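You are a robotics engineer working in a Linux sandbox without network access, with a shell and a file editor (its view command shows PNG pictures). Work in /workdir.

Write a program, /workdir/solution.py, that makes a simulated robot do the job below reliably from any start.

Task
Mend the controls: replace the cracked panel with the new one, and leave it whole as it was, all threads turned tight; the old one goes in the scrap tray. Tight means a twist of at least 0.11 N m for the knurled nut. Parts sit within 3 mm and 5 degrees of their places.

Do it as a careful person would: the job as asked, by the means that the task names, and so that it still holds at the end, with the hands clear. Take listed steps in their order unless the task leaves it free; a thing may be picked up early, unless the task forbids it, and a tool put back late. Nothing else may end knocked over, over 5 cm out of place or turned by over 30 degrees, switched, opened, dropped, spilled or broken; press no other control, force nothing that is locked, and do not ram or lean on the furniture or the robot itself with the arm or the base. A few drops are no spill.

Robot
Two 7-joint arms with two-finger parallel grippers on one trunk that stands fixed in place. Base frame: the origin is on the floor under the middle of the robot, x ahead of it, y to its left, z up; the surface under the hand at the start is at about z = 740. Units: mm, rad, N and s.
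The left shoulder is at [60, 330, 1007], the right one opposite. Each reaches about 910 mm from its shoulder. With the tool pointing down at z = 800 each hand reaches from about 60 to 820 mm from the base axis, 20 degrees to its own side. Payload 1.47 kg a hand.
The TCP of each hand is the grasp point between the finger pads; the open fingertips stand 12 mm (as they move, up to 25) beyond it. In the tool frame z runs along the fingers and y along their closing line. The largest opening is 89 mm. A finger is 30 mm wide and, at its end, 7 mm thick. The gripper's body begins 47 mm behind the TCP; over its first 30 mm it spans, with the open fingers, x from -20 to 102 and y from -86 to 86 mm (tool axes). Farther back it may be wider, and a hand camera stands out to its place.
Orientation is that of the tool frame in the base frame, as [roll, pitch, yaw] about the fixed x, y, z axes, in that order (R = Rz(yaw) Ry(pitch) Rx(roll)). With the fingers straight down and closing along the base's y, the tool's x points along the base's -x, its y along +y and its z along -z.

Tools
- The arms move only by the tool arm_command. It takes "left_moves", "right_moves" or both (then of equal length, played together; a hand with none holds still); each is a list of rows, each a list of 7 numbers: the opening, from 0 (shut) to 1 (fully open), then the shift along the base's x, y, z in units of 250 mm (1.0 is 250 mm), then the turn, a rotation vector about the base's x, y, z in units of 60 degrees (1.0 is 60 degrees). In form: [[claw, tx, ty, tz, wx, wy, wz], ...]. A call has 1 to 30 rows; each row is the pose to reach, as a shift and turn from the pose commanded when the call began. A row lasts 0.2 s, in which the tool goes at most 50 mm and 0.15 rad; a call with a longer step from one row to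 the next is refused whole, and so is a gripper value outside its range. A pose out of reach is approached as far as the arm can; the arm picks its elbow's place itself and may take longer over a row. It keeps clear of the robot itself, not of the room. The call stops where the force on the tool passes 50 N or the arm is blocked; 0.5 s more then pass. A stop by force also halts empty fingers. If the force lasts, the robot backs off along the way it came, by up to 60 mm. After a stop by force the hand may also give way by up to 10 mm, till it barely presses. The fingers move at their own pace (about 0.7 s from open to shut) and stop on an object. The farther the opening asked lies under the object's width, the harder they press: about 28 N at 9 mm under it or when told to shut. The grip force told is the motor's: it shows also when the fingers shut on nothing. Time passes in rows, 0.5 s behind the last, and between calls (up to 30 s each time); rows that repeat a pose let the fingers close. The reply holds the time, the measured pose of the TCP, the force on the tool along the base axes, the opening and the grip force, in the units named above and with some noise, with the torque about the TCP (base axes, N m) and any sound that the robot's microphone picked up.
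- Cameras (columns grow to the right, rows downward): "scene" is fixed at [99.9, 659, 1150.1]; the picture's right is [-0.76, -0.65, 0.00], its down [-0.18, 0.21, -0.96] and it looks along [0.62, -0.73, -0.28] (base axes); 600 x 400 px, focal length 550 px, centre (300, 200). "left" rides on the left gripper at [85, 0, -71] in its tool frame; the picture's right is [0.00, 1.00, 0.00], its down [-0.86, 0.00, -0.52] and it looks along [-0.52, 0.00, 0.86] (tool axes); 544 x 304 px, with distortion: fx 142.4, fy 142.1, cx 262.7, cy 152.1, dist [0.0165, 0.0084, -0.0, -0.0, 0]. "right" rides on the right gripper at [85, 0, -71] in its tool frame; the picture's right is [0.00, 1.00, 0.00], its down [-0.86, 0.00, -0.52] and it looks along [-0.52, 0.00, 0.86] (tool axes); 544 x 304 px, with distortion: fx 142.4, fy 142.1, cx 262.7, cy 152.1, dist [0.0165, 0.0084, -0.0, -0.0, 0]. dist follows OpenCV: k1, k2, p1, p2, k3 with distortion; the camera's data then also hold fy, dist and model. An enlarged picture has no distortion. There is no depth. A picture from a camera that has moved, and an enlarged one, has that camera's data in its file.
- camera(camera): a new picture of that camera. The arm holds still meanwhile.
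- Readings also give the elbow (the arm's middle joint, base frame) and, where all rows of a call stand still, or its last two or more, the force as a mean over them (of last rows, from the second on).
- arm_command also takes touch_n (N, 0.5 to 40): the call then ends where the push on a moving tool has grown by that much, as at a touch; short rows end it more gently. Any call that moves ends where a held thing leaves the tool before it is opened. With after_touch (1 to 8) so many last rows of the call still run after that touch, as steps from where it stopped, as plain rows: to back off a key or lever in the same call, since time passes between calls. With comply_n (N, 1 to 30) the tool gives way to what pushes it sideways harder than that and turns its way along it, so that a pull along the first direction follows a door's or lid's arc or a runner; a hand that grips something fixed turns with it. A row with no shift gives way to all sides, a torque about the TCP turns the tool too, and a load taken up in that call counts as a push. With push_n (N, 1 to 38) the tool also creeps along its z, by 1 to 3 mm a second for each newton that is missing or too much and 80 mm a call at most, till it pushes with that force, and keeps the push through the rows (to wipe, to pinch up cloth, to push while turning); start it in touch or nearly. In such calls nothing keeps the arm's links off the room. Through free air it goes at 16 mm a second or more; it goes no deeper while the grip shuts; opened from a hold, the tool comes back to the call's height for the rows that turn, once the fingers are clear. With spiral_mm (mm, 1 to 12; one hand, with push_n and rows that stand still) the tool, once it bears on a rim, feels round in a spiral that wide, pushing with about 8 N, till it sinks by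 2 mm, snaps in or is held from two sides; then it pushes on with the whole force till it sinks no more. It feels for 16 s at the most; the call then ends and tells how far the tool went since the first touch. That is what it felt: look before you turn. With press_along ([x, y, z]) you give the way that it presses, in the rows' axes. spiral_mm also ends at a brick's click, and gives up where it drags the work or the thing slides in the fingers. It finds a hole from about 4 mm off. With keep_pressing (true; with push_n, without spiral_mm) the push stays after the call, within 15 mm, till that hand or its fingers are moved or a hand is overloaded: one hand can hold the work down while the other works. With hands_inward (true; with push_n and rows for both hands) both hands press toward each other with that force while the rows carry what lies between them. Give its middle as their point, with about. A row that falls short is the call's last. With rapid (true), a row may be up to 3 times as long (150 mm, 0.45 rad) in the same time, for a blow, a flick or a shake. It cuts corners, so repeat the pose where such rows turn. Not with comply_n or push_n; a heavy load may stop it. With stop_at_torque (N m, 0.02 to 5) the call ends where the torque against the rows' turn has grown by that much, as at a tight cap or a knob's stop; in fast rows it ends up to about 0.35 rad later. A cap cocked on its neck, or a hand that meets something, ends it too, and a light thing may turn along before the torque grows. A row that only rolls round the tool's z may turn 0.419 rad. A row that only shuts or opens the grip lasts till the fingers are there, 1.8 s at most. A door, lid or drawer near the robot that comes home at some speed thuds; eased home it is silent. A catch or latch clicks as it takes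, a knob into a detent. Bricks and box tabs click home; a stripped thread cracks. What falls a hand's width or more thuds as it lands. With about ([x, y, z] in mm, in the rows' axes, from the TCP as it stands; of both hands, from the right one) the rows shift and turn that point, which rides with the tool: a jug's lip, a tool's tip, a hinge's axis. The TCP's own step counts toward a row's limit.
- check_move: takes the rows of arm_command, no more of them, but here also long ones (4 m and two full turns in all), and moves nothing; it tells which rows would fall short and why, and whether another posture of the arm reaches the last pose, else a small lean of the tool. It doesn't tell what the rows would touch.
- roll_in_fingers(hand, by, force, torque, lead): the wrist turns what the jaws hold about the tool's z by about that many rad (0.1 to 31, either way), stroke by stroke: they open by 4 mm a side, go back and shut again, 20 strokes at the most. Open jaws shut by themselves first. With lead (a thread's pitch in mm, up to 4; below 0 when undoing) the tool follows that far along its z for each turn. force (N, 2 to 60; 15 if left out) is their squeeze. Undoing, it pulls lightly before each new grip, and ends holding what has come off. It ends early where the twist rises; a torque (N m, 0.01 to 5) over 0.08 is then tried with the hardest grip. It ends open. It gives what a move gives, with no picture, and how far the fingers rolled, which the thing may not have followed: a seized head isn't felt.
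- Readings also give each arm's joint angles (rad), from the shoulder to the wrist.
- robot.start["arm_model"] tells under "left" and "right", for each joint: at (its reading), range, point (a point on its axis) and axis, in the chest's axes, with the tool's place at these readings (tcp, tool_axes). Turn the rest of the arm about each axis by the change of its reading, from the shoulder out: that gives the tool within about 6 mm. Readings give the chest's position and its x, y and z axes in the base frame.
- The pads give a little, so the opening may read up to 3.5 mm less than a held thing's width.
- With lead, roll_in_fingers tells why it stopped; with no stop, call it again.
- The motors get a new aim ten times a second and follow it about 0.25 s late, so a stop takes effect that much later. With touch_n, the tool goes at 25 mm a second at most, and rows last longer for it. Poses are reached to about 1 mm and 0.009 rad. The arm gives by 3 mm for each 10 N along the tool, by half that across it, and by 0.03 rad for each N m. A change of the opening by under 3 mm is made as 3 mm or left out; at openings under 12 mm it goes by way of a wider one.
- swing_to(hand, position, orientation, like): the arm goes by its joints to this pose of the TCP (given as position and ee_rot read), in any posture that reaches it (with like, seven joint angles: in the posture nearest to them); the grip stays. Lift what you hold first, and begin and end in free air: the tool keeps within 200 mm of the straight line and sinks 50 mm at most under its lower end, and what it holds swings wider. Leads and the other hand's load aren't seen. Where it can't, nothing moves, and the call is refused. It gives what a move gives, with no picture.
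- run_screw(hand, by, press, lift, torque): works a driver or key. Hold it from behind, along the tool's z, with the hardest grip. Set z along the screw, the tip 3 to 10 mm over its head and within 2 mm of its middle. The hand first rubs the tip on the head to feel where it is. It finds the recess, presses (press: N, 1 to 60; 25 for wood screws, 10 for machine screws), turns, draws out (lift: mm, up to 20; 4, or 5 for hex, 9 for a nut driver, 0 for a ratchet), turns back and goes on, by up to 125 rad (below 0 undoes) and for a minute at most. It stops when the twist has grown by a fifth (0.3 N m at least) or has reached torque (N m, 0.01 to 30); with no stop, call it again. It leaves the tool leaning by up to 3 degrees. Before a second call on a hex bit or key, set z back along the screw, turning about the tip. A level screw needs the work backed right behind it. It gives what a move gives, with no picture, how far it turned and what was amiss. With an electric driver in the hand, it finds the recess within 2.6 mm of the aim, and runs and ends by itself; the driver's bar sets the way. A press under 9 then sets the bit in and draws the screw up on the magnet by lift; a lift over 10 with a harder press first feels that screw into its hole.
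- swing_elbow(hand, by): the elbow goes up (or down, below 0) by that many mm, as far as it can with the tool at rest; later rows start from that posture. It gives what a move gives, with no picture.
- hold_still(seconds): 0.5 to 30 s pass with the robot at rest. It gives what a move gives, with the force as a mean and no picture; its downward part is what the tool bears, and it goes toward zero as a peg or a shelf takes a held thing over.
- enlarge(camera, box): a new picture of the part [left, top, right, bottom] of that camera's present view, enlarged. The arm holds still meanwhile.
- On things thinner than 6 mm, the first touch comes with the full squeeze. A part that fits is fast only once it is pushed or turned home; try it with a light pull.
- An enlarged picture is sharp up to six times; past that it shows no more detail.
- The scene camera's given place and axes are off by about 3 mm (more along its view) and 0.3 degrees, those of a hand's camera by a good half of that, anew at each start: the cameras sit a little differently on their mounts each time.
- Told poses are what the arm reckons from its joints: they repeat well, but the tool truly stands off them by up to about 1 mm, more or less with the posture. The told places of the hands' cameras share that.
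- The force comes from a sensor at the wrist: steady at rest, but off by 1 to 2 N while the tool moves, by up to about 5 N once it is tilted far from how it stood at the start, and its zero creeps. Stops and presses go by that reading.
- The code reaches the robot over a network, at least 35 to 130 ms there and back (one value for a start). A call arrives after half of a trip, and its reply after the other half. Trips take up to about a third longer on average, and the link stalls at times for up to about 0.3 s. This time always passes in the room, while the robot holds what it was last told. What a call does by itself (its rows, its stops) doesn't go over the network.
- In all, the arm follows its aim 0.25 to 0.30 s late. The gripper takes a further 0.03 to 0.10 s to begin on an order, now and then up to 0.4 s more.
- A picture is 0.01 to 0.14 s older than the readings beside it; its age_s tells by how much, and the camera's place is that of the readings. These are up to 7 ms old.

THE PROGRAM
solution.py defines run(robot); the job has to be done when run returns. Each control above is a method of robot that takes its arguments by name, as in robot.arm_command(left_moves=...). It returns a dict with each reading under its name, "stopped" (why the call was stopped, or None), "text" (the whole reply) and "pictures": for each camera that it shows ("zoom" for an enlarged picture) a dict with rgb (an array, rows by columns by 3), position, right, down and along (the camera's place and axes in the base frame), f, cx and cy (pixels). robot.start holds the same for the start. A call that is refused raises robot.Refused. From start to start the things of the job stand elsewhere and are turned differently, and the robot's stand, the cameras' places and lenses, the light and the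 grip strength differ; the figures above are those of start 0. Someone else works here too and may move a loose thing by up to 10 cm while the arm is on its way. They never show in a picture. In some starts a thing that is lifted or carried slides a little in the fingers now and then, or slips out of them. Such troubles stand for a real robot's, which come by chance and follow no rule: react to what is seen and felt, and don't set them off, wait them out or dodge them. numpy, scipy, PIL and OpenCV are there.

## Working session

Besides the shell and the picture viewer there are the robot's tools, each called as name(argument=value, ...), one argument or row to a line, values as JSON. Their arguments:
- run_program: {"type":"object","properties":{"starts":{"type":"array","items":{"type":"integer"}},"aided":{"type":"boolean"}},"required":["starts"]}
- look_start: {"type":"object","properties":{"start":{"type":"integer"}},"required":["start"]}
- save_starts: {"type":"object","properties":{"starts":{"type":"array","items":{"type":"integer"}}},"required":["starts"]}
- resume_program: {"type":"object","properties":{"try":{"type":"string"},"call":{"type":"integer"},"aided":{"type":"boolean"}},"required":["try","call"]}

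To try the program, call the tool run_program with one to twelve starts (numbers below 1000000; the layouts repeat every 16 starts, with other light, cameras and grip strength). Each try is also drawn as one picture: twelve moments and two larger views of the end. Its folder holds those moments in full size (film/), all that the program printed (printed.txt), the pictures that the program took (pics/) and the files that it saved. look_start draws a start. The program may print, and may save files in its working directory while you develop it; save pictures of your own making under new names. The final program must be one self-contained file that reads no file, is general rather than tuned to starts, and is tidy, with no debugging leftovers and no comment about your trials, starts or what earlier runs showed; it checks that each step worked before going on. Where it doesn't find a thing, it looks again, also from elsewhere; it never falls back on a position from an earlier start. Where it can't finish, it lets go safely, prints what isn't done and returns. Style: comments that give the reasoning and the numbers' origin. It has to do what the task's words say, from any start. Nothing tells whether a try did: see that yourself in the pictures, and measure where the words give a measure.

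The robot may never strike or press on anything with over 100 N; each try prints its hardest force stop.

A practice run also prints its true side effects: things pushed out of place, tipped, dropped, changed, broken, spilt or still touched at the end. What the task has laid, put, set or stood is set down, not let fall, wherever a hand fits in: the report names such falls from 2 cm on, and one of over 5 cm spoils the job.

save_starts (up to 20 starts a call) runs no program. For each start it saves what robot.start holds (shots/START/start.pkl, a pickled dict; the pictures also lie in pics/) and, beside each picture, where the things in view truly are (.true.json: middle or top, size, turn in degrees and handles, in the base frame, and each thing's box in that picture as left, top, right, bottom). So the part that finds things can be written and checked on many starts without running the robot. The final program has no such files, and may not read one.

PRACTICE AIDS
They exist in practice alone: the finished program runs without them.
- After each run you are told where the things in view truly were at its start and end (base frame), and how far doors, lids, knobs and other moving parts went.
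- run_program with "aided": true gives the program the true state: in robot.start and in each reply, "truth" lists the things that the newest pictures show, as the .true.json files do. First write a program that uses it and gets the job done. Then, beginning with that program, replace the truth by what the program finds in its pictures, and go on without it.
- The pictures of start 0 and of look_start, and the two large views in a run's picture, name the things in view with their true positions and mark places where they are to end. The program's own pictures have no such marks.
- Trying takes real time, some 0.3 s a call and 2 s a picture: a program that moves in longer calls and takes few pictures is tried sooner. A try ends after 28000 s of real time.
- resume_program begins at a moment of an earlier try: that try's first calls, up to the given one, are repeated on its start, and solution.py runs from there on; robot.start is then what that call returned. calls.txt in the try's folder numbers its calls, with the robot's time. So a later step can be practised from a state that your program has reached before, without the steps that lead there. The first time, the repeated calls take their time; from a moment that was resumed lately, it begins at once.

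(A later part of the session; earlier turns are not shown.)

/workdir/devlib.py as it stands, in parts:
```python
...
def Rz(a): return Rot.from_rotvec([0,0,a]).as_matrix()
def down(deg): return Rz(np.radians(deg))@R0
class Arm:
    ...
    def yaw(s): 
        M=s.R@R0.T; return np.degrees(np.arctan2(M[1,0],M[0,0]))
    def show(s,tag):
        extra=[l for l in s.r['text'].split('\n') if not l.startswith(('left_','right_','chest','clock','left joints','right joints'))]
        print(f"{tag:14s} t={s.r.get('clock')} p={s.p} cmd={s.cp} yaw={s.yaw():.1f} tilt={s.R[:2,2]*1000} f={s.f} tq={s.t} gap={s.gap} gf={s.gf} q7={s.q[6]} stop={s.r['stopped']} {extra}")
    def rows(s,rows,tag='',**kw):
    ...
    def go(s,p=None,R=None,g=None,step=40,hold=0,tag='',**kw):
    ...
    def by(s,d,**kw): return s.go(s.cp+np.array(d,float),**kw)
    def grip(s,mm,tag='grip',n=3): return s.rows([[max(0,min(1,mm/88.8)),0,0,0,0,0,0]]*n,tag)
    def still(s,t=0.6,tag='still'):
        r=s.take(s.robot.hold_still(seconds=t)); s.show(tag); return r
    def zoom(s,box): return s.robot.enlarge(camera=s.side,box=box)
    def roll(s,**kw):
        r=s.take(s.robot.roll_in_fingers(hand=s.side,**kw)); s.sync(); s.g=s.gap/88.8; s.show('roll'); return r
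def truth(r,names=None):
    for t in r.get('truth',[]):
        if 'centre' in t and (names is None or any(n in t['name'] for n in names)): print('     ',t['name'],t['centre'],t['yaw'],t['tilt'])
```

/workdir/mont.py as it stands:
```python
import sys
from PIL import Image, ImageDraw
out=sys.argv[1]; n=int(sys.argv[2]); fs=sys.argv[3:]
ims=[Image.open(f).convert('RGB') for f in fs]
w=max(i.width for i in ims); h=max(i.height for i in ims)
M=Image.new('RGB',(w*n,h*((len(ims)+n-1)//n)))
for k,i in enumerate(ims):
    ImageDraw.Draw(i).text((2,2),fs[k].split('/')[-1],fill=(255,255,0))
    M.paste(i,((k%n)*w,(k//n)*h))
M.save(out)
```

View /workdir/tmp/a.png

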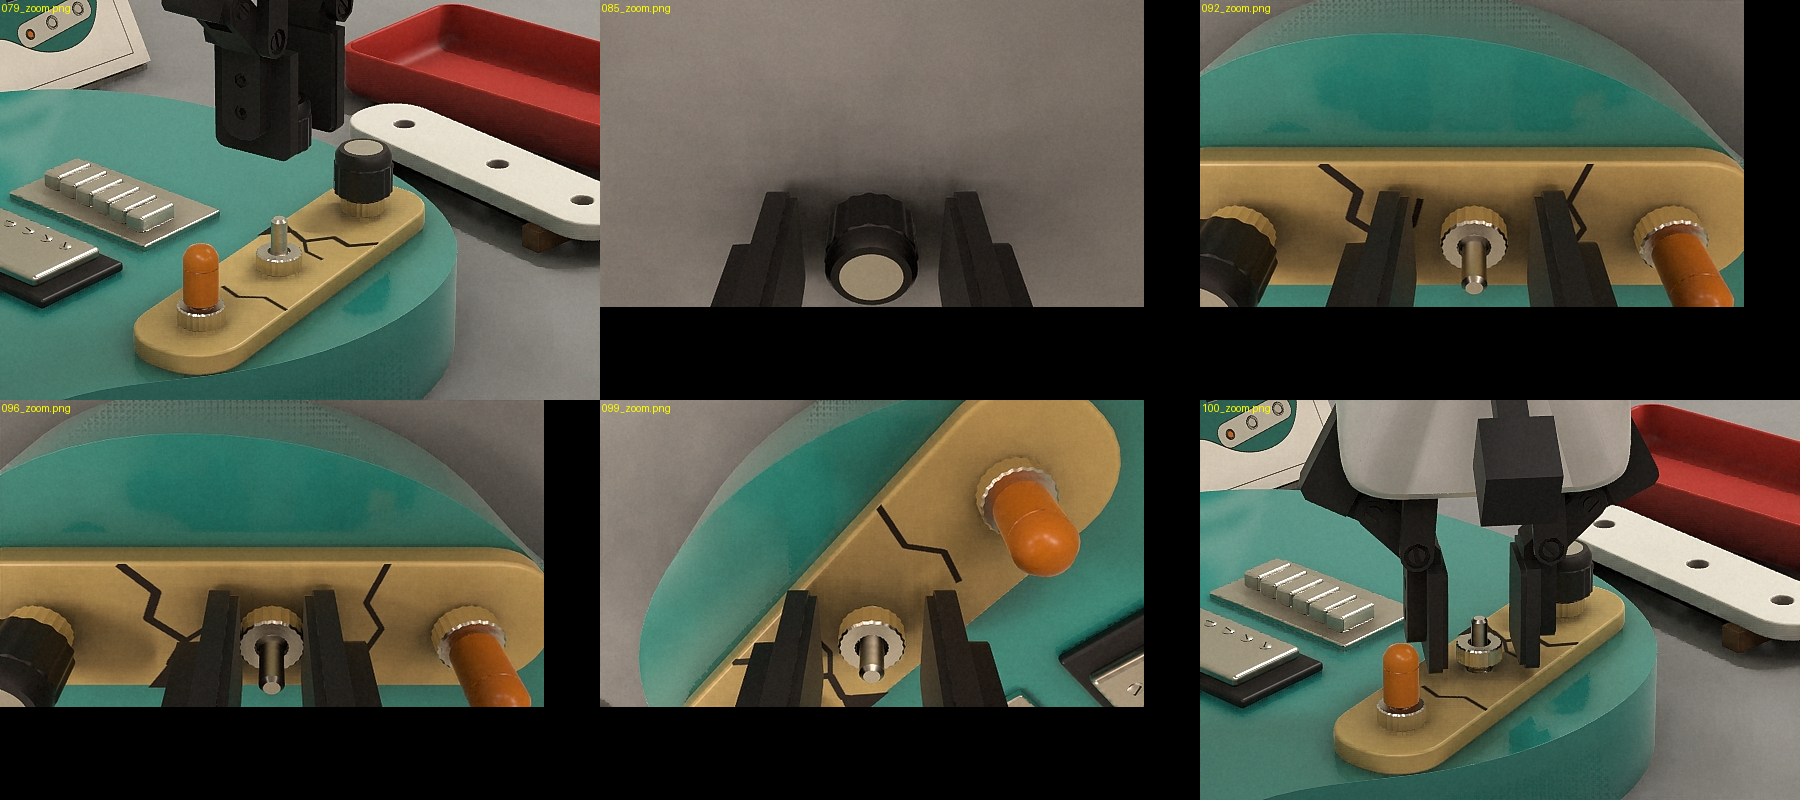

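```bash
cd /workdir; cat > exp.py <<'EOF'
def run(robot):
    L=Arm(robot,'left')
    for i in range(3):
        r=L.roll(by=-6.2,lead=-1.5,force=30,torque=0.5)
        truth(L.zoom([220,120,305,200]),['nut'])
        robot.enlarge(camera='scene',box=[255,255,345,315])
        if L.gf>5: break
    L.still()
    for i in range(5):
        L.by([0,0,2],step=1,hold=2,tag='pull')
    L.by([0,0,25],step=5,tag='up')
    truth(L.zoom([220,110,305,200]),['nut'])
    robot.enlarge(camera='scene',box=[255,255,345,315])
EOF
cat devlib.py exp.py > solution.py
```

```text
(no output)
```

resume_program(
  try="004_start0",
  call=82,
  aided=true,
)

```text
start 0: the program ran to its end; ended at 279 s after 18 calls; force stops 0; side effects: none; picture: runs/005_start0/film.png
truly, at the start (base frame, mm): new panel middle [618.0, -87.0, 754.0], turned -9.0 degrees; knurled nut middle [571.0, 151.0, 791.0], turned -90.0 degrees; switch tip middle [571.0, 151.0, 806.0], turned -90.0 degrees; knurled nut middle [578.0, 101.0, 791.0], turned -90.0 degrees; black knob middle [578.0, 101.0, 805.0], turned -90.0 degrees; knurled nut middle [586.0, 42.0, 791.0], turned -90.0 degrees; black knob middle [586.0, 42.0, 805.0], turned -90.0 degrees; cracked panel middle [579.0, 95.0, 784.0], turned -82.0 degrees; scrap tray top [643.0, -185.0, 744.0], turned -90.0 degrees; panel rest middle [618.0, -87.0, 745.0], turned -9.0 degrees; scrap tray middle [643.0, -185.0, 752.0], turned -90.0 degrees; guitar body middle [672.0, 182.0, 774.0], turned -90.0 degrees
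truly, at the end (base frame, mm): new panel middle [618.0, -87.0, 754.0], turned -9.0 degrees; knurled nut middle [571.0, 150.0, 791.0], turned -90.0 degrees; switch tip middle [571.0, 150.0, 806.0], turned -90.0 degrees; knurled nut middle [578.0, 100.0, 798.0], turned -170.0 degrees; black knob middle [440.0, 100.0, 749.0], turned -90.0 degrees; knurled nut middle [587.0, 41.0, 791.0], turned -90.0 degrees; black knob middle [587.0, 41.0, 805.0], turned -90.0 degrees; cracked panel middle [579.0, 94.0, 784.0], turned -82.0 degrees; scrap tray top [643.0, -185.0, 744.0], turned -90.0 degrees; guitar body middle [672.0, 181.0, 774.0], turned -90.0 degrees; panel rest middle [618.0, -87.0, 745.0], turned -9.0 degrees; scrap tray middle [643.0, -185.0, 752.0], turned -90.0 degrees; control panel leaflet middle [944.0, 106.0, 873.0], turned -92.0 degrees; gold pole piece middle [569.0, 502.0, 759.0], turned -90.0 degrees; gold pole piece middle [605.0, 502.0, 759.0], turned -90.0 degrees; gold pole piece middle [641.0, 502.0, 759.0], turned -90.0 degrees
roll           t=204.4 p=[578.4 100.9 819.6] cmd=[578.4 100.9 819.6] yaw=-47.0 tilt=[-4.82 -4.49] f=[-0.7  0.3 -0.2] tq=[-0.06 -0.1  -0.01] gap=24.8 gf=0.1 q7=2.525 stop=None ['fingers rolled: -6.196', 'strokes: 3']
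      knurled nut [571.0, 150.0, 791.0] -90.0 0
      knurled nut [578.0, 101.0, 796.0] -160.0 0
      knurled nut [587.0, 41.0, 791.0] -90.0 0
roll           t=236.8 p=[578.2 101.2 820.1] cmd=[578.2 101.2 820.1] yaw=-51.9 tilt=[-5.87 -9.68] f=[-0.7  0.1  0. ] tq=[-0.01 -0.11  0.  ] gap=24.8 gf=0.0 q7=2.468 stop=None ['fingers rolled: -6.196', 'strokes: 3']
      knurled nut [571.0, 150.0, 791.0] -90.0 0
      knurled nut [578.0, 100.0, 797.0] -165.0 0
      knurled nut [587.0, 41.0, 791.0] -90.0 0
roll           t=268.8 p=[578.5 100.8 821.2] cmd=[578.5 100.8 821.2] yaw=-56.8 tilt=[ -1.2  -17.51] f=[-0.6  0.1 -0.2] tq=[-0.03 -0.09 -0.01] gap=24.8 gf=0.1 q7=2.354 stop=None ['fingers rolled: -6.196', 'strokes: 3']
      knurled nut [571.0, 150.0, 791.0] -90.0 0
      knurled nut [578.0, 100.0, 798.0] -170.0 0
      knurled nut [587.0, 41.0, 791.0] -90.0 0
still          t=270.1 p=[578.5 100.8 821.2] cmd=[578.5 100.8 821.2] yaw=-56.8 tilt=[ -1.2  -17.51] f=[-0.6  0.1 -0.2] tq=[-0.03 -0.08 -0.01] gap=24.8 gf=0.1 q7=2.354 stop=None []
pull           t=271.5 p=[578.4 100.9 823.4] cmd=[578.5 100.8 823.2] yaw=-56.8 tilt=[ -1.2  -17.51] f=[-0.6  0.1 -0.2] tq=[-0.03 -0.09 -0.01] gap=24.8 gf=0.1 q7=2.356 stop=None []
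pull           t=272.9 p=[578.1 100.7 825.3] cmd=[578.5 100.8 825.2] yaw=-56.8 tilt=[ -1.2  -17.51] f=[-0.5  0.2 -0.3] tq=[-0.05 -0.08 -0.01] gap=24.8 gf=0.1 q7=2.358 stop=None []
pull           t=274.3 p=[578.1 101.1 827.3] cmd=[578.5 100.8 827.2] yaw=-56.8 tilt=[ -1.2  -17.51] f=[-0.7  0.4  0.1] tq=[-0.07 -0.11  0.  ] gap=24.8 gf=0.0 q7=2.358 stop=None []
pull           t=275.8 p=[578.6 100.5 829.2] cmd=[578.5 100.8 829.2] yaw=-56.8 tilt=[ -1.2  -17.51] f=[-0.9 -0.1 -0.3] tq=[ 0.   -0.14 -0.01] gap=24.8 gf=0.2 q7=2.361 stop=None []
pull           t=277.3 p=[578.6 100.3 831.4] cmd=[578.5 100.8 831.2] yaw=-56.8 tilt=[ -1.2  -17.51] f=[-0.6  0.4  0.1] tq=[-0.06 -0.09 -0.01] gap=24.8 gf=0.1 q7=2.361 stop=None []
up             t=278.9 p=[578.  100.5 856.1] cmd=[578.5 100.8 856.2] yaw=-56.8 tilt=[ -1.2  -17.51] f=[-0.8  0.3  0.2] tq=[-0.05 -0.11 -0.02] gap=24.8 gf=0.2 q7=2.379 stop=None []
      knurled nut [571.0, 150.0, 791.0] -90.0 0
      knurled nut [578.0, 100.0, 798.0] -170.0 0
      knurled nut [587.0, 41.0, 791.0] -90.0 0
```

```bash
cd /workdir; python3 mont.py tmp/a.png 3 $(ls runs/005_start0/pics/*zoom*.png | tail -8); tail -19 runs/005_start0/calls.txt | head -11
```

```text
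82 172.5 s enlarge
83 204.4 s roll_in_fingers
84 204.4 s enlarge
85 204.5 s enlarge
86 236.8 s roll_in_fingers
87 236.9 s enlarge
88 236.9 s enlarge
89 268.8 s roll_in_fingers
90 268.8 s enlarge
91 268.9 s enlarge
92 270.1 s hold_still
```

View /workdir/tmp/a.png

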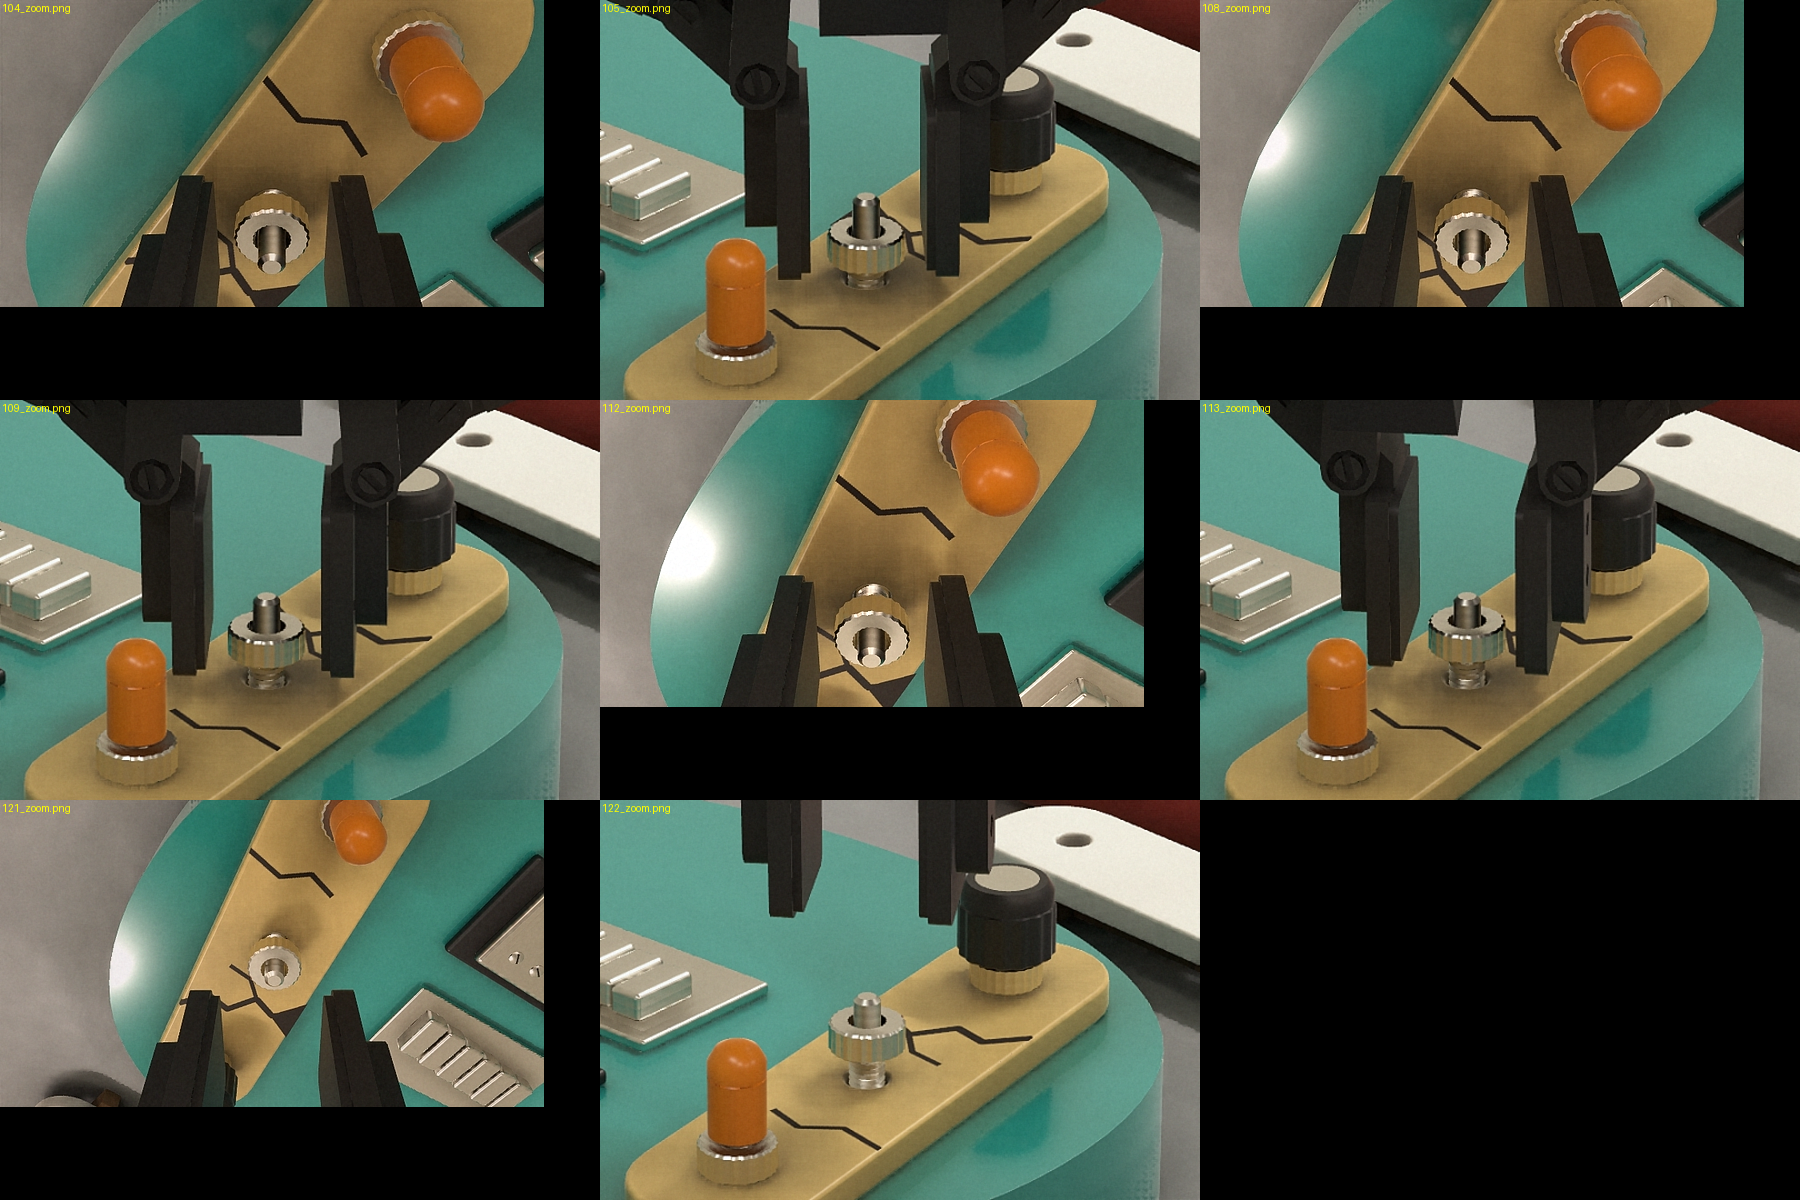

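```bash
cd /workdir; cat > exp.py <<'EOF'
def run(robot):
    L=Arm(robot,'left')
    L.go([578.3,100.5,821],down(-56.8),hold=2,tag='level')
    for k in range(4):
        L.grip(0,n=4)
        L.by([0,0,1.5],step=0.5,hold=2,tag='pull')
        if L.f[2]>-2: break
        L.by([0,0,-1.5],step=0.5,hold=2,tag='back')
        r=L.roll(by=-3.1,lead=-1.25,force=30,torque=0.5)
        truth(L.zoom([220,120,305,200]),['nut'])
        if L.gf>5: break
    L.still()
    for i in range(2):
        L.by([0,0,2],step=1,hold=2,tag='pull')
    L.by([0,0,25],step=5,tag='up')
    truth(L.zoom([220,110,305,200]),['nut'])
    robot.enlarge(camera='scene',box=[255,255,345,315])
EOF
cat devlib.py exp.py > solution.py
```

```text
(no output)
```

resume_program(
  try="005_start0",
  call=91,
  aided=true,
)

```text
start 0: the program ran to its end; ended at 296 s after 12 calls; force stops 0; side effects: none; picture: runs/006_start0/film.png
truly, at the start (base frame, mm): new panel middle [618.0, -87.0, 754.0], turned -9.0 degrees; knurled nut middle [571.0, 151.0, 791.0], turned -90.0 degrees; switch tip middle [571.0, 151.0, 806.0], turned -90.0 degrees; knurled nut middle [578.0, 101.0, 791.0], turned -90.0 degrees; black knob middle [578.0, 101.0, 805.0], turned -90.0 degrees; knurled nut middle [586.0, 42.0, 791.0], turned -90.0 degrees; black knob middle [586.0, 42.0, 805.0], turned -90.0 degrees; cracked panel middle [579.0, 95.0, 784.0], turned -82.0 degrees; scrap tray top [643.0, -185.0, 744.0], turned -90.0 degrees; panel rest middle [618.0, -87.0, 745.0], turned -9.0 degrees; scrap tray middle [643.0, -185.0, 752.0], turned -90.0 degrees; guitar body middle [672.0, 182.0, 774.0], turned -90.0 degrees
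truly, at the end (base frame, mm): new panel middle [618.0, -87.0, 754.0], turned -9.0 degrees; knurled nut middle [571.0, 150.0, 791.0], turned -90.0 degrees; switch tip middle [571.0, 150.0, 806.0], turned -90.0 degrees; knurled nut middle [578.0, 100.0, 799.0], turned -4.0 degrees; black knob middle [440.0, 100.0, 749.0], turned -90.0 degrees; knurled nut middle [587.0, 41.0, 791.0], turned -90.0 degrees; black knob middle [587.0, 41.0, 805.0], turned -90.0 degrees; cracked panel middle [579.0, 94.0, 784.0], turned -82.0 degrees; scrap tray top [643.0, -185.0, 744.0], turned -90.0 degrees; guitar body middle [672.0, 181.0, 774.0], turned -90.0 degrees; panel rest middle [618.0, -87.0, 745.0], turned -9.0 degrees; scrap tray middle [643.0, -185.0, 752.0], turned -90.0 degrees; control panel leaflet middle [944.0, 106.0, 873.0], turned -92.0 degrees; gold pole piece middle [569.0, 502.0, 759.0], turned -90.0 degrees; gold pole piece middle [605.0, 502.0, 759.0], turned -90.0 degrees; gold pole piece middle [641.0, 502.0, 759.0], turned -90.0 degrees
level          t=270.1 p=[578.4 100.3 821.3] cmd=[578.3 100.5 821. ] yaw=-56.7 tilt=[-0.34 -0.22] f=[-0.6  0.3  0.1] tq=[-0.06 -0.09 -0.01] gap=24.8 gf=0.0 q7=2.372 stop=None []
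grip           t=271.8 p=[578.4 100.4 821.2] cmd=[578.3 100.5 821. ] yaw=-56.7 tilt=[-0.34 -0.22] f=[-0.6  0.6  0.3] tq=[-0.04 -0.09 -0.01] gap=15.6 gf=28.2 q7=2.372 stop=None []
pull           t=273.4 p=[578.4 100.4 821.3] cmd=[578.3 100.5 822.5] yaw=-56.7 tilt=[-0.34 -0.22] f=[ 0.   0.1 -2.3] tq=[-0.05 -0.1  -0.01] gap=15.6 gf=27.9 q7=2.372 stop=None []
back           t=275.0 p=[578.4 100.4 821.2] cmd=[578.3 100.5 821. ] yaw=-56.7 tilt=[-0.34 -0.22] f=[-1.   0.3  0.3] tq=[-0.04 -0.08 -0.01] gap=15.6 gf=27.9 q7=2.372 stop=None []
roll           t=289.8 p=[578.2 101.  827.6] cmd=[578.2 101.  827.6] yaw=-16.7 tilt=[4.29 0.38] f=[-0.6  0.2 -0.2] tq=[-0.04 -0.09 -0.01] gap=16.8 gf=27.7 q7=3.028 stop=it has come off its thread and is still held ['fingers rolled: -2.793', 'strokes: 2', 'stopped: it has come off its thread and is still held']
      knurled nut [571.0, 150.0, 791.0] -90.0 0
      knurled nut [579.0, 101.0, 804.0] -10.0 0
      knurled nut [587.0, 41.0, 791.0] -90.0 0
still          t=291.0 p=[578.1 101.  827.4] cmd=[578.2 101.  827.6] yaw=-16.7 tilt=[4.29 0.38] f=[-0.7  0.2 -0.2] tq=[-0.04 -0.1  -0.02] gap=16.8 gf=28.3 q7=3.028 stop=None []
pull           t=292.4 p=[578.2 101.  829.2] cmd=[578.2 101.  829.6] yaw=-16.7 tilt=[4.29 0.38] f=[-0.4  0.2 -0.3] tq=[-0.04 -0.06  0.  ] gap=16.8 gf=0.1 q7=3.028 stop=None []
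pull           t=293.9 p=[577.9 100.9 830.6] cmd=[578.2 101.  831.6] yaw=-16.7 tilt=[4.29 0.38] f=[-0.6  0.2 -0.4] tq=[-0.04 -0.1  -0.01] gap=16.8 gf=0.0 q7=3.03 stop=None []
up             t=295.5 p=[578.2 101.3 856.2] cmd=[578.2 101.  856.6] yaw=-16.7 tilt=[4.29 0.38] f=[-0.6  0.4 -0.2] tq=[-0.06 -0.09 -0.02] gap=16.8 gf=0.0 q7=3.049 stop=None []
      knurled nut [571.0, 150.0, 791.0] -90.0 0
      knurled nut [578.0, 100.0, 799.0] -4.0 0
      knurled nut [587.0, 41.0, 791.0] -90.0 0
```

```bash
cd /workdir; sed -i 's/s.sync(); s.g=s.gap\/88.8; s.show/s.sync(); s.g=0 if s.gf>5 else s.gap\/88.8; s.show/' devlib.py; cat > exp.py <<'EOF'
def run(robot):
    L=Arm(robot,'left')
    L.grip(26)
    L.go([578.2,100.6,821.8],down(-20),hold=2,step=8,tag='level')
    for k in range(5):
        r=L.roll(by=31,lead=1.25,force=20,torque=0.2)
        truth(L.zoom([220,120,305,200]),['nut'])
        if r['stopped']: break
    L.grip(0,n=4)
    L.still()
    for i in range(14):
        L.go(None,Rz(-0.03)@L.cR,hold=2,tag='twist')
    truth(L.zoom([220,110,305,200]),['nut'])
    robot.enlarge(camera='scene',box=[255,255,345,315])
EOF
cat devlib.py exp.py > solution.py
```

```text
(no output)
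```

resume_program(
  try="006_start0",
  call=103,
  aided=true,
)

```text
start 0: the program ran to its end; ended at 456 s after 24 calls; force stops 0; side effects: cp nut2 is still touched; picture: runs/007_start0/film.png
truly, at the start (base frame, mm): new panel middle [618.0, -87.0, 754.0], turned -9.0 degrees; knurled nut middle [571.0, 151.0, 791.0], turned -90.0 degrees; switch tip middle [571.0, 151.0, 806.0], turned -90.0 degrees; knurled nut middle [578.0, 101.0, 791.0], turned -90.0 degrees; black knob middle [578.0, 101.0, 805.0], turned -90.0 degrees; knurled nut middle [586.0, 42.0, 791.0], turned -90.0 degrees; black knob middle [586.0, 42.0, 805.0], turned -90.0 degrees; cracked panel middle [579.0, 95.0, 784.0], turned -82.0 degrees; scrap tray top [643.0, -185.0, 744.0], turned -90.0 degrees; panel rest middle [618.0, -87.0, 745.0], turned -9.0 degrees; scrap tray middle [643.0, -185.0, 752.0], turned -90.0 degrees; guitar body middle [672.0, 182.0, 774.0], turned -90.0 degrees
truly, at the end (base frame, mm): new panel middle [618.0, -87.0, 754.0], turned -9.0 degrees; knurled nut middle [571.0, 149.0, 791.0], turned -90.0 degrees; switch tip middle [571.0, 149.0, 806.0], turned -90.0 degrees; knurled nut middle [578.0, 99.0, 791.0], turned -23.0 degrees; black knob middle [440.0, 100.0, 749.0], turned -90.0 degrees; knurled nut middle [587.0, 40.0, 791.0], turned -90.0 degrees; black knob middle [587.0, 40.0, 805.0], turned -90.0 degrees; cracked panel middle [579.0, 94.0, 784.0], turned -82.0 degrees; scrap tray top [643.0, -185.0, 744.0], turned -90.0 degrees; guitar body middle [672.0, 180.0, 774.0], turned -90.0 degrees; panel rest middle [618.0, -87.0, 745.0], turned -9.0 degrees; scrap tray middle [643.0, -185.0, 752.0], turned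 -90.0 degrees; control panel leaflet middle [944.0, 106.0, 873.0], turned -92.0 degrees; gold pole piece middle [569.0, 502.0, 759.0], turned -90.0 degrees; gold pole piece middle [605.0, 502.0, 759.0], turned -90.0 degrees; gold pole piece middle [641.0, 502.0, 759.0], turned -90.0 degrees
0.1] tq=[-0.11 -0.03  0.19] gap=16.0 gf=28.1 q7=-0.314 stop=None []
twist          t=440.9 p=[578.2  99.6 814.1] cmd=[578.2  99.6 814.1] yaw=130.2 tilt=[11.56  5.83] f=[-1.   0.4  0.2] tq=[-0.05 -0.16  0.12] gap=16.4 gf=27.7 q7=-0.344 stop=None []
twist          t=442.1 p=[578.2  99.6 814.1] cmd=[578.2  99.6 814.1] yaw=128.6 tilt=[10.15  4.26] f=[-0.9  0.1  0.1] tq=[-0.06 -0.13  0.15] gap=16.4 gf=28.2 q7=-0.368 stop=None []
twist          t=443.4 p=[578.2  99.6 814.2] cmd=[578.2  99.6 814.1] yaw=126.9 tilt=[11.47  2.36] f=[-1.2 -0.2  0. ] tq=[-0.04 -0.14  0.15] gap=16.4 gf=28.3 q7=-0.396 stop=None []
twist          t=444.6 p=[578.2  99.7 814.2] cmd=[578.2  99.6 814.1] yaw=124.9 tilt=[12.37  2.53] f=[-1.1  0.1 -0.2] tq=[-0.03 -0.13  0.12] gap=16.4 gf=27.9 q7=-0.428 stop=None []
twist          t=445.8 p=[578.2  99.6 814.2] cmd=[578.2  99.6 814.1] yaw=123.1 tilt=[11.6  1.6] f=[-1.2  0.6  0.4] tq=[-0.05 -0.14  0.09] gap=16.8 gf=27.8 q7=-0.457 stop=None []
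twist          t=447.0 p=[578.2  99.6 814.2] cmd=[578.2  99.6 814.1] yaw=121.6 tilt=[11.64  1.3 ] f=[-0.9  0.4  0.3] tq=[-0.07 -0.09  0.13] gap=16.8 gf=28.0 q7=-0.482 stop=None []
twist          t=448.3 p=[578.2  99.6 814.2] cmd=[578.2  99.6 814.1] yaw=119.7 tilt=[11.68  0.91] f=[-0.6  0.3 -0.1] tq=[-0.08 -0.05  0.12] gap=16.8 gf=27.9 q7=-0.513 stop=None []
twist          t=449.5 p=[578.1  99.6 814.2] cmd=[578.2  99.6 814.1] yaw=118.0 tilt=[17.41  4.73] f=[-1.1  0.4  0.4] tq=[-0.09 -0.04  0.1 ] gap=16.8 gf=28.0 q7=-0.534 stop=None []
twist          t=450.7 p=[578.1  99.6 814.2] cmd=[578.2  99.6 814.1] yaw=116.5 tilt=[15.29  4.28] f=[-0.9  0.3 -0.1] tq=[-0.09 -0.07  0.14] gap=16.8 gf=27.9 q7=-0.56 stop=None []
twist          t=451.9 p=[578.1  99.7 814.2] cmd=[578.2  99.6 814.1] yaw=114.4 tilt=[14.03  1.97] f=[-0.9 -0.1  0.2] tq=[-0.01 -0.13  0.06] gap=16.8 gf=27.5 q7=-0.597 stop=None []
twist          t=453.2 p=[578.1  99.7 814.2] cmd=[578.2  99.6 814.1] yaw=112.9 tilt=[14.08  1.61] f=[-0.8  0.3  0. ] tq=[-0.04 -0.15  0.05] gap=16.8 gf=28.0 q7=-0.621 stop=None []
twist          t=454.4 p=[578.1  99.7 814.2] cmd=[578.2  99.6 814.1] yaw=111.3 tilt=[12.82  1.78] f=[-1.   0.3  0.3] tq=[-0.02 -0.14  0.07] gap=16.8 gf=27.8 q7=-0.648 stop=None []
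twist          t=455.6 p=[578.1  99.7 814.2] cmd=[578.2  99.6 814.1] yaw=109.3 tilt=[12.59 -0.89] f=[-1.1  0.5  1. ] tq=[-0.06 -0.15  0.04] gap=16.8 gf=27.8 q7=-0.681 stop=None []
      knurled nut [571.0, 149.0, 791.0] -90.0 0
      knurled nut [578.0, 99.0, 791.0] -23.0 0
```

```bash
cd /workdir; cut -c1-330 runs/007_start0/printed.txt
```

```text
grip           t=297.0 p=[578.2 100.9 855.3] cmd=[578.2 100.9 856.2] yaw=-16.7 tilt=[3.33 0.66] f=[-0.6  0.5 -0.1] tq=[-0.08 -0.1  -0.02] gap=25.6 gf=0.0 q7=3.049 stop=None []
level          t=299.1 p=[578.1 100.2 821.5] cmd=[578.2 100.6 821.8] yaw=-19.7 tilt=[1.48 1.16] f=[-0.7  0.2  0.4] tq=[-0.03 -0.1  -0.01] gap=25.6 gf=0.1 q7=2.979 stop=None []
roll           t=361.5 p=[578.5 100.3 817.3] cmd=[578.5 100.3 817.3] yaw=30.1 tilt=[10.37 -3.92] f=[-0.7  0.6 -0.1] tq=[-0.1 -0.1  0. ] gap=24.8 gf=0.1 q7=-1.962 stop=None ['fingers rolled: 21.118', 'strokes: 7']
      knurled nut [571.0, 149.0, 791.0] -90.0 0
      knurled nut [578.0, 100.0, 795.0] -127.0 0
      knurled nut [587.0, 41.0, 791.0] -90.0 0
roll           t=435.6 p=[578.2  99.6 814.1] cmd=[578.2  99.6 814.1] yaw=133.4 tilt=[12.66  7.85] f=[-0.7  0.1  0. ] tq=[-0.04 -0.12 -0.02] gap=25.2 gf=0.0 q7=-0.286 stop=the twist at the wrist rose to the torque asked for ['fingers rolled: 16.79', 'strokes: 8', 'stopped: the twist at the wrist rose to the torque asked for']
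      knurled nut [571.0, 149.0, 791.0] -90.0 0
      knurled nut [578.0, 99.0, 791.0] -21.0 0
grip           t=437.3 p=[578.2  99.6 814.1] cmd=[578.2  99.6 814.1] yaw=133.6 tilt=[12.6   6.47] f=[-1.5  0.3  0.5] tq=[-0.05 -0.09  0.03] gap=16.0 gf=27.9 q7=-0.284 stop=None []
still          t=438.4 p=[578.2  99.6 814.1] cmd=[578.2  99.6 814.1] yaw=133.6 tilt=[12.6   6.47] f=[-0.2 -0.1  0. ] tq=[-0.11 -0.02  0.08] gap=16.0 gf=27.8 q7=-0.286 stop=None []
twist          t=439.7 p=[578.2  99.6 814.1] cmd=[578.2  99.6 814.1] yaw=131.9 tilt=[12.79  6.09] f=[-0.2  0.2  0.1] tq=[-0.11 -0.03  0.19] gap=16.0 gf=28.1 q7=-0.314 stop=None []
twist          t=440.9 p=[578.2  99.6 814.1] cmd=[578.2  99.6 814.1] yaw=130.2 tilt=[11.56  5.83] f=[-1.   0.4  0.2] tq=[-0.05 -0.16  0.12] gap=16.4 gf=27.7 q7=-0.344 stop=None []
twist          t=442.1 p=[578.2  99.6 814.1] cmd=[578.2  99.6 814.1] yaw=128.6 tilt=[10.15  4.26] f=[-0.9  0.1  0.1] tq=[-0.06 -0.13  0.15] gap=16.4 gf=28.2 q7=-0.368 stop=None []
twist          t=443.4 p=[578.2  99.6 814.2] cmd=[578.2  99.6 814.1] yaw=126.9 tilt=[11.47  2.36] f=[-1.2 -0.2  0. ] tq=[-0.04 -0.14  0.15] gap=16.4 gf=28.3 q7=-0.396 stop=None []
twist          t=444.6 p=[578.2  99.7 814.2] cmd=[578.2  99.6 814.1] yaw=124.9 tilt=[12.37  2.53] f=[-1.1  0.1 -0.2] tq=[-0.03 -0.13  0.12] gap=16.4 gf=27.9 q7=-0.428 stop=None []
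twist          t=445.8 p=[578.2  99.6 814.2] cmd=[578.2  99.6 814.1] yaw=123.1 tilt=[11.6  1.6] f=[-1.2  0.6  0.4] tq=[-0.05 -0.14  0.09] gap=16.8 gf=27.8 q7=-0.457 stop=None []
twist          t=447.0 p=[578.2  99.6 814.2] cmd=[578.2  99.6 814.1] yaw=121.6 tilt=[11.64  1.3 ] f=[-0.9  0.4  0.3] tq=[-0.07 -0.09  0.13] gap=16.8 gf=28.0 q7=-0.482 stop=None []
twist          t=448.3 p=[578.2  99.6 814.2] cmd=[578.2  99.6 814.1] yaw=119.7 tilt=[11.68  0.91] f=[-0.6  0.3 -0.1] tq=[-0.08 -0.05  0.12] gap=16.8 gf=27.9 q7=-0.513 stop=None []
twist          t=449.5 p=[578.1  99.6 814.2] cmd=[578.2  99.6 814.1] yaw=118.0 tilt=[17.41  4.73] f=[-1.1  0.4  0.4] tq=[-0.09 -0.04  0.1 ] gap=16.8 gf=28.0 q7=-0.534 stop=None []
twist          t=450.7 p=[578.1  99.6 814.2] cmd=[578.2  99.6 814.1] yaw=116.5 tilt=[15.29  4.28] f=[-0.9  0.3 -0.1] tq=[-0.09 -0.07  0.14] gap=16.8 gf=27.9 q7=-0.56 stop=None []
twist          t=451.9 p=[578.1  99.7 814.2] cmd=[578.2  99.6 814.1] yaw=114.4 tilt=[14.03  1.97] f=[-0.9 -0.1  0.2] tq=[-0.01 -0.13  0.06] gap=16.8 gf=27.5 q7=-0.597 stop=None []
twist          t=453.2 p=[578.1  99.7 814.2] cmd=[578.2  99.6 814.1] yaw=112.9 tilt=[14.08  1.61] f=[-0.8  0.3  0. ] tq=[-0.04 -0.15  0.05] gap=16.8 gf=28.0 q7=-0.621 stop=None []
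twist          t=454.4 p=[578.1  99.7 814.2] cmd=[578.2  99.6 814.1] yaw=111.3 tilt=[12.82  1.78] f=[-1.   0.3  0.3] tq=[-0.02 -0.14  0.07] gap=16.8 gf=27.8 q7=-0.648 stop=None []
twist          t=455.6 p=[578.1  99.7 814.2] cmd=[578.2  99.6 814.1] yaw=109.3 tilt=[12.59 -0.89] f=[-1.1  0.5  1. ] tq=[-0.06 -0.15  0.04] gap=16.8 gf=27.8 q7=-0.681 stop=None []
      knurled nut [571.0, 149.0, 791.0] -90.0 0
      knurled nut [578.0, 99.0, 791.0] -23.0 0
```

```bash
cd /workdir; sed -n 104,110p runs/007_start0/calls.txt; python3 - <<'EOF'
import re
s=open('devlib.py').read()
s=s.replace("""stop={s.r['stopped']} {extra}")""","""stop={(s.r['stopped'] or '')[:90]} {[e for e in extra if not e.startswith('stopped')]}")""")
open('devlib.py','w').write(s)
EOF
cat > exp.py <<'EOF'
def loosen(L,n=14):
    L.grip(0,n=4,tag='')
    out=[]
    for i in range(n):
        L.go(None,Rz(0.008 if i<10 else 0.05)@L.cR,hold=3); out.append((round(L.yaw(),1),L.t[2]))
    print('loosen',[(float(a),float(b)) for a,b in out])
    truth(L.zoom([220,110,305,200]),['nut'])
    L.grip(28,tag='')
def run(robot):
    L=Arm(robot,'left')
    L.still()
    loosen(L,16)
    L.by([0,0,50])
    L.go([570.8,149.3,865],down(98),g=30/88.8)
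    L.go([570.8,149.3,824],step=10,hold=2,tag='at tip')
    L.grip(0,n=4)
    for i in range(8):
        L.by([0,0,0.7],step=0.75,hold=2,tag='pull')
    L.by([0,0,40],step=10)
    truth(L.zoom([220,110,305,200]),['tip'])
    L.go([440,170,865]); L.go([440,170,775]); L.go([440,170,755],step=1.0,touch_n=2,tag='touch')
    L.grip(28)
    truth(L.zoom([220,110,305,200]),['tip'])
    L.by([0,0,100]); L.go([570.8,149.3,865]); L.go([570.8,149.3,814],step=10,hold=2)
    L.still()
    loosen(L,16)
    L.by([0,0,50])
    L.go([440,100,865],down(8),g=36/88.8); L.go([439.8,100.2,768.2],hold=2); L.grip(0,n=4)
    L.by([0,0,100]); L.go([578.2,99.6,850],hold=2,tag='over')
    truth(L.zoom([220,100,305,200]),['knob','nut'])
    for off in [2.0,1.5,1.0,0.6]:
        L.go([578.2+off,99.6,840],hold=2)
        L.go([578.2+off,99.6,822],step=1.0,touch_n=4,tag=f'off {off}')
EOF
cat devlib.py exp.py > solution.py
```

```text
104 297.0 s arm_command
105 299.1 s arm_command
106 361.5 s roll_in_fingers
107 361.5 s enlarge
108 435.6 s roll_in_fingers
109 435.6 s enlarge
110 437.3 s arm_command
```

resume_program(
  try="007_start0",
  call=109,
  aided=true,
)

```text
start 0: the program ran to its end; ended at 547 s after 77 calls; force stops 0; side effects: cp knob1 is still touched; picture: runs/008_start0/film.png
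truly, at the start (base frame, mm): new panel middle [618.0, -87.0, 754.0], turned -9.0 degrees; knurled nut middle [571.0, 151.0, 791.0], turned -90.0 degrees; switch tip middle [571.0, 151.0, 806.0], turned -90.0 degrees; knurled nut middle [578.0, 101.0, 791.0], turned -90.0 degrees; black knob middle [578.0, 101.0, 805.0], turned -90.0 degrees; knurled nut middle [586.0, 42.0, 791.0], turned -90.0 degrees; black knob middle [586.0, 42.0, 805.0], turned -90.0 degrees; cracked panel middle [579.0, 95.0, 784.0], turned -82.0 degrees; scrap tray top [643.0, -185.0, 744.0], turned -90.0 degrees; panel rest middle [618.0, -87.0, 745.0], turned -9.0 degrees; scrap tray middle [643.0, -185.0, 752.0], turned -90.0 degrees; guitar body middle [672.0, 182.0, 774.0], turned -90.0 degrees
truly, at the end (base frame, mm): new panel middle [618.0, -87.0, 754.0], turned -9.0 degrees; knurled nut middle [571.0, 149.0, 791.0], turned -68.0 degrees; switch tip middle [440.0, 170.0, 750.0], turned -90.0 degrees; knurled nut middle [578.0, 99.0, 791.0], turned -5.0 degrees; black knob middle [580.0, 99.0, 816.0], turned -90.0 degrees; knurled nut middle [587.0, 40.0, 791.0], turned -90.0 degrees; black knob middle [587.0, 40.0, 805.0], turned -90.0 degrees; cracked panel middle [579.0, 94.0, 784.0], turned -82.0 degrees; scrap tray top [643.0, -185.0, 744.0], turned -90.0 degrees; guitar body middle [672.0, 180.0, 774.0], turned -90.0 degrees; panel rest middle [618.0, -87.0, 745.0], turned -9.0 degrees; scrap tray middle [643.0, -185.0, 752.0], turned -90.0 degrees; control panel leaflet middle [944.0, 106.0, 873.0], turned -92.0 degrees; gold pole piece middle [569.0, 502.0, 759.0], turned -90.0 degrees; gold pole piece middle [605.0, 502.0, 759.0], turned -90.0 degrees; gold pole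 piece middle [641.0, 502.0, 759.0], turned -90.0 degrees
in row 9 (left hand): the force on the tool changed by as much as was asked; the c []
grip           t=489.7 p=[439.9 169.8 768.5] cmd=[439.9 169.8 768.5] yaw=97.8 tilt=[ 2.12 -3.75] f=[-0.4  0.1  0.3] tq=[-0.03 -0.08 -0.01] gap=28.4 gf=0.1 q7=-0.939 stop= []
      switch tip [440.0, 170.0, 750.0] -90.0 0
still          t=495.8 p=[570.9 149.6 813.7] cmd=[570.8 149.3 814. ] yaw=97.8 tilt=[ 2.12 -3.75] f=[-0.6  0.1  0.3] tq=[-0.02 -0.09  0.  ] gap=28.4 gf=0.1 q7=-0.979 stop= []
loosen [(98.3, -0.02), (98.7, -0.03), (99.2, -0.03), (99.7, -0.02), (100.1, -0.02), (100.6, -0.02), (101.1, -0.03), (101.5, -0.03), (102.0, -0.02), (102.5, -0.03), (105.1, -0.02), (108.0, -0.02), (110.8, 0.0), (113.7, 0.0), (116.7, -0.02), (119.6, 0.0)]
      knurled nut [571.0, 149.0, 791.0] -68.0 0
      knurled nut [578.0, 99.0, 791.0] -5.0 0
      knurled nut [587.0, 40.0, 791.0] -90.0 0
grip           t=529.6 p=[439.5 101.  767.8] cmd=[439.8 100.2 768.2] yaw=8.1 tilt=[4.87 1.29] f=[-0.9  0.2  0.5] tq=[-0.03 -0.15 -0.01] gap=22.8 gf=27.9 q7=-2.253 stop= []
over           t=532.6 p=[578.3 100.3 849.4] cmd=[578.2  99.6 850. ] yaw=8.1 tilt=[4.87 1.29] f=[-0.9  0.3  0.5] tq=[-0.06 -0.14  0.  ] gap=22.8 gf=27.9 q7=-2.409 stop= []
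      knurled nut [571.0, 149.0, 791.0] -68.0 0
      knurled nut [578.0, 99.0, 791.0] -5.0 0
      black knob [579.0, 100.0, 830.0] -90.0 0
      knurled nut [587.0, 40.0, 791.0] -90.0 0
      black knob [587.0, 40.0, 805.0] -90.0 0
off 2.0        t=536.1 p=[580.4  99.5 835.4] cmd=[580.4  99.5 835.4] yaw=8.1 tilt=[4.87 1.29] f=[-1.2  0.3  0.7] tq=[-0.07 -0.2  -0.02] gap=22.8 gf=28.0 q7=-2.4 stop=stopped in row 8 (left hand): the force on the tool changed by as much as was asked; the c []
off 1.5        t=539.8 p=[580.  100.1 835.3] cmd=[580.  100.1 835.3] yaw=8.1 tilt=[4.87 1.29] f=[-0.7  0.2  0.1] tq=[-0.06 -0.13 -0.02] gap=22.8 gf=27.9 q7=-2.402 stop=stopped in row 9 (left hand): the force on the tool changed by as much as was asked; the c []
off 1.0        t=543.4 p=[579.1  99.5 835.3] cmd=[579.1  99.5 835.3] yaw=8.1 tilt=[4.87 1.29] f=[-0.7  0.4  0.7] tq=[-0.03 -0.09 -0.02] gap=22.8 gf=27.8 q7=-2.398 stop=stopped in row 9 (left hand): the force on the tool changed by as much as was asked; the c []
off 0.6        t=546.9 p=[579.4  99.6 835.3] cmd=[579.4  99.6 835.3] yaw=8.1 tilt=[4.87 1.29] f=[-1.   0.4  0.6] tq=[-0.06 -0.13 -0.01] gap=22.8 gf=28.1 q7=-2.398 stop=stopped in row 8 (left hand): the force on the tool changed by as much as was asked; the c []
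```

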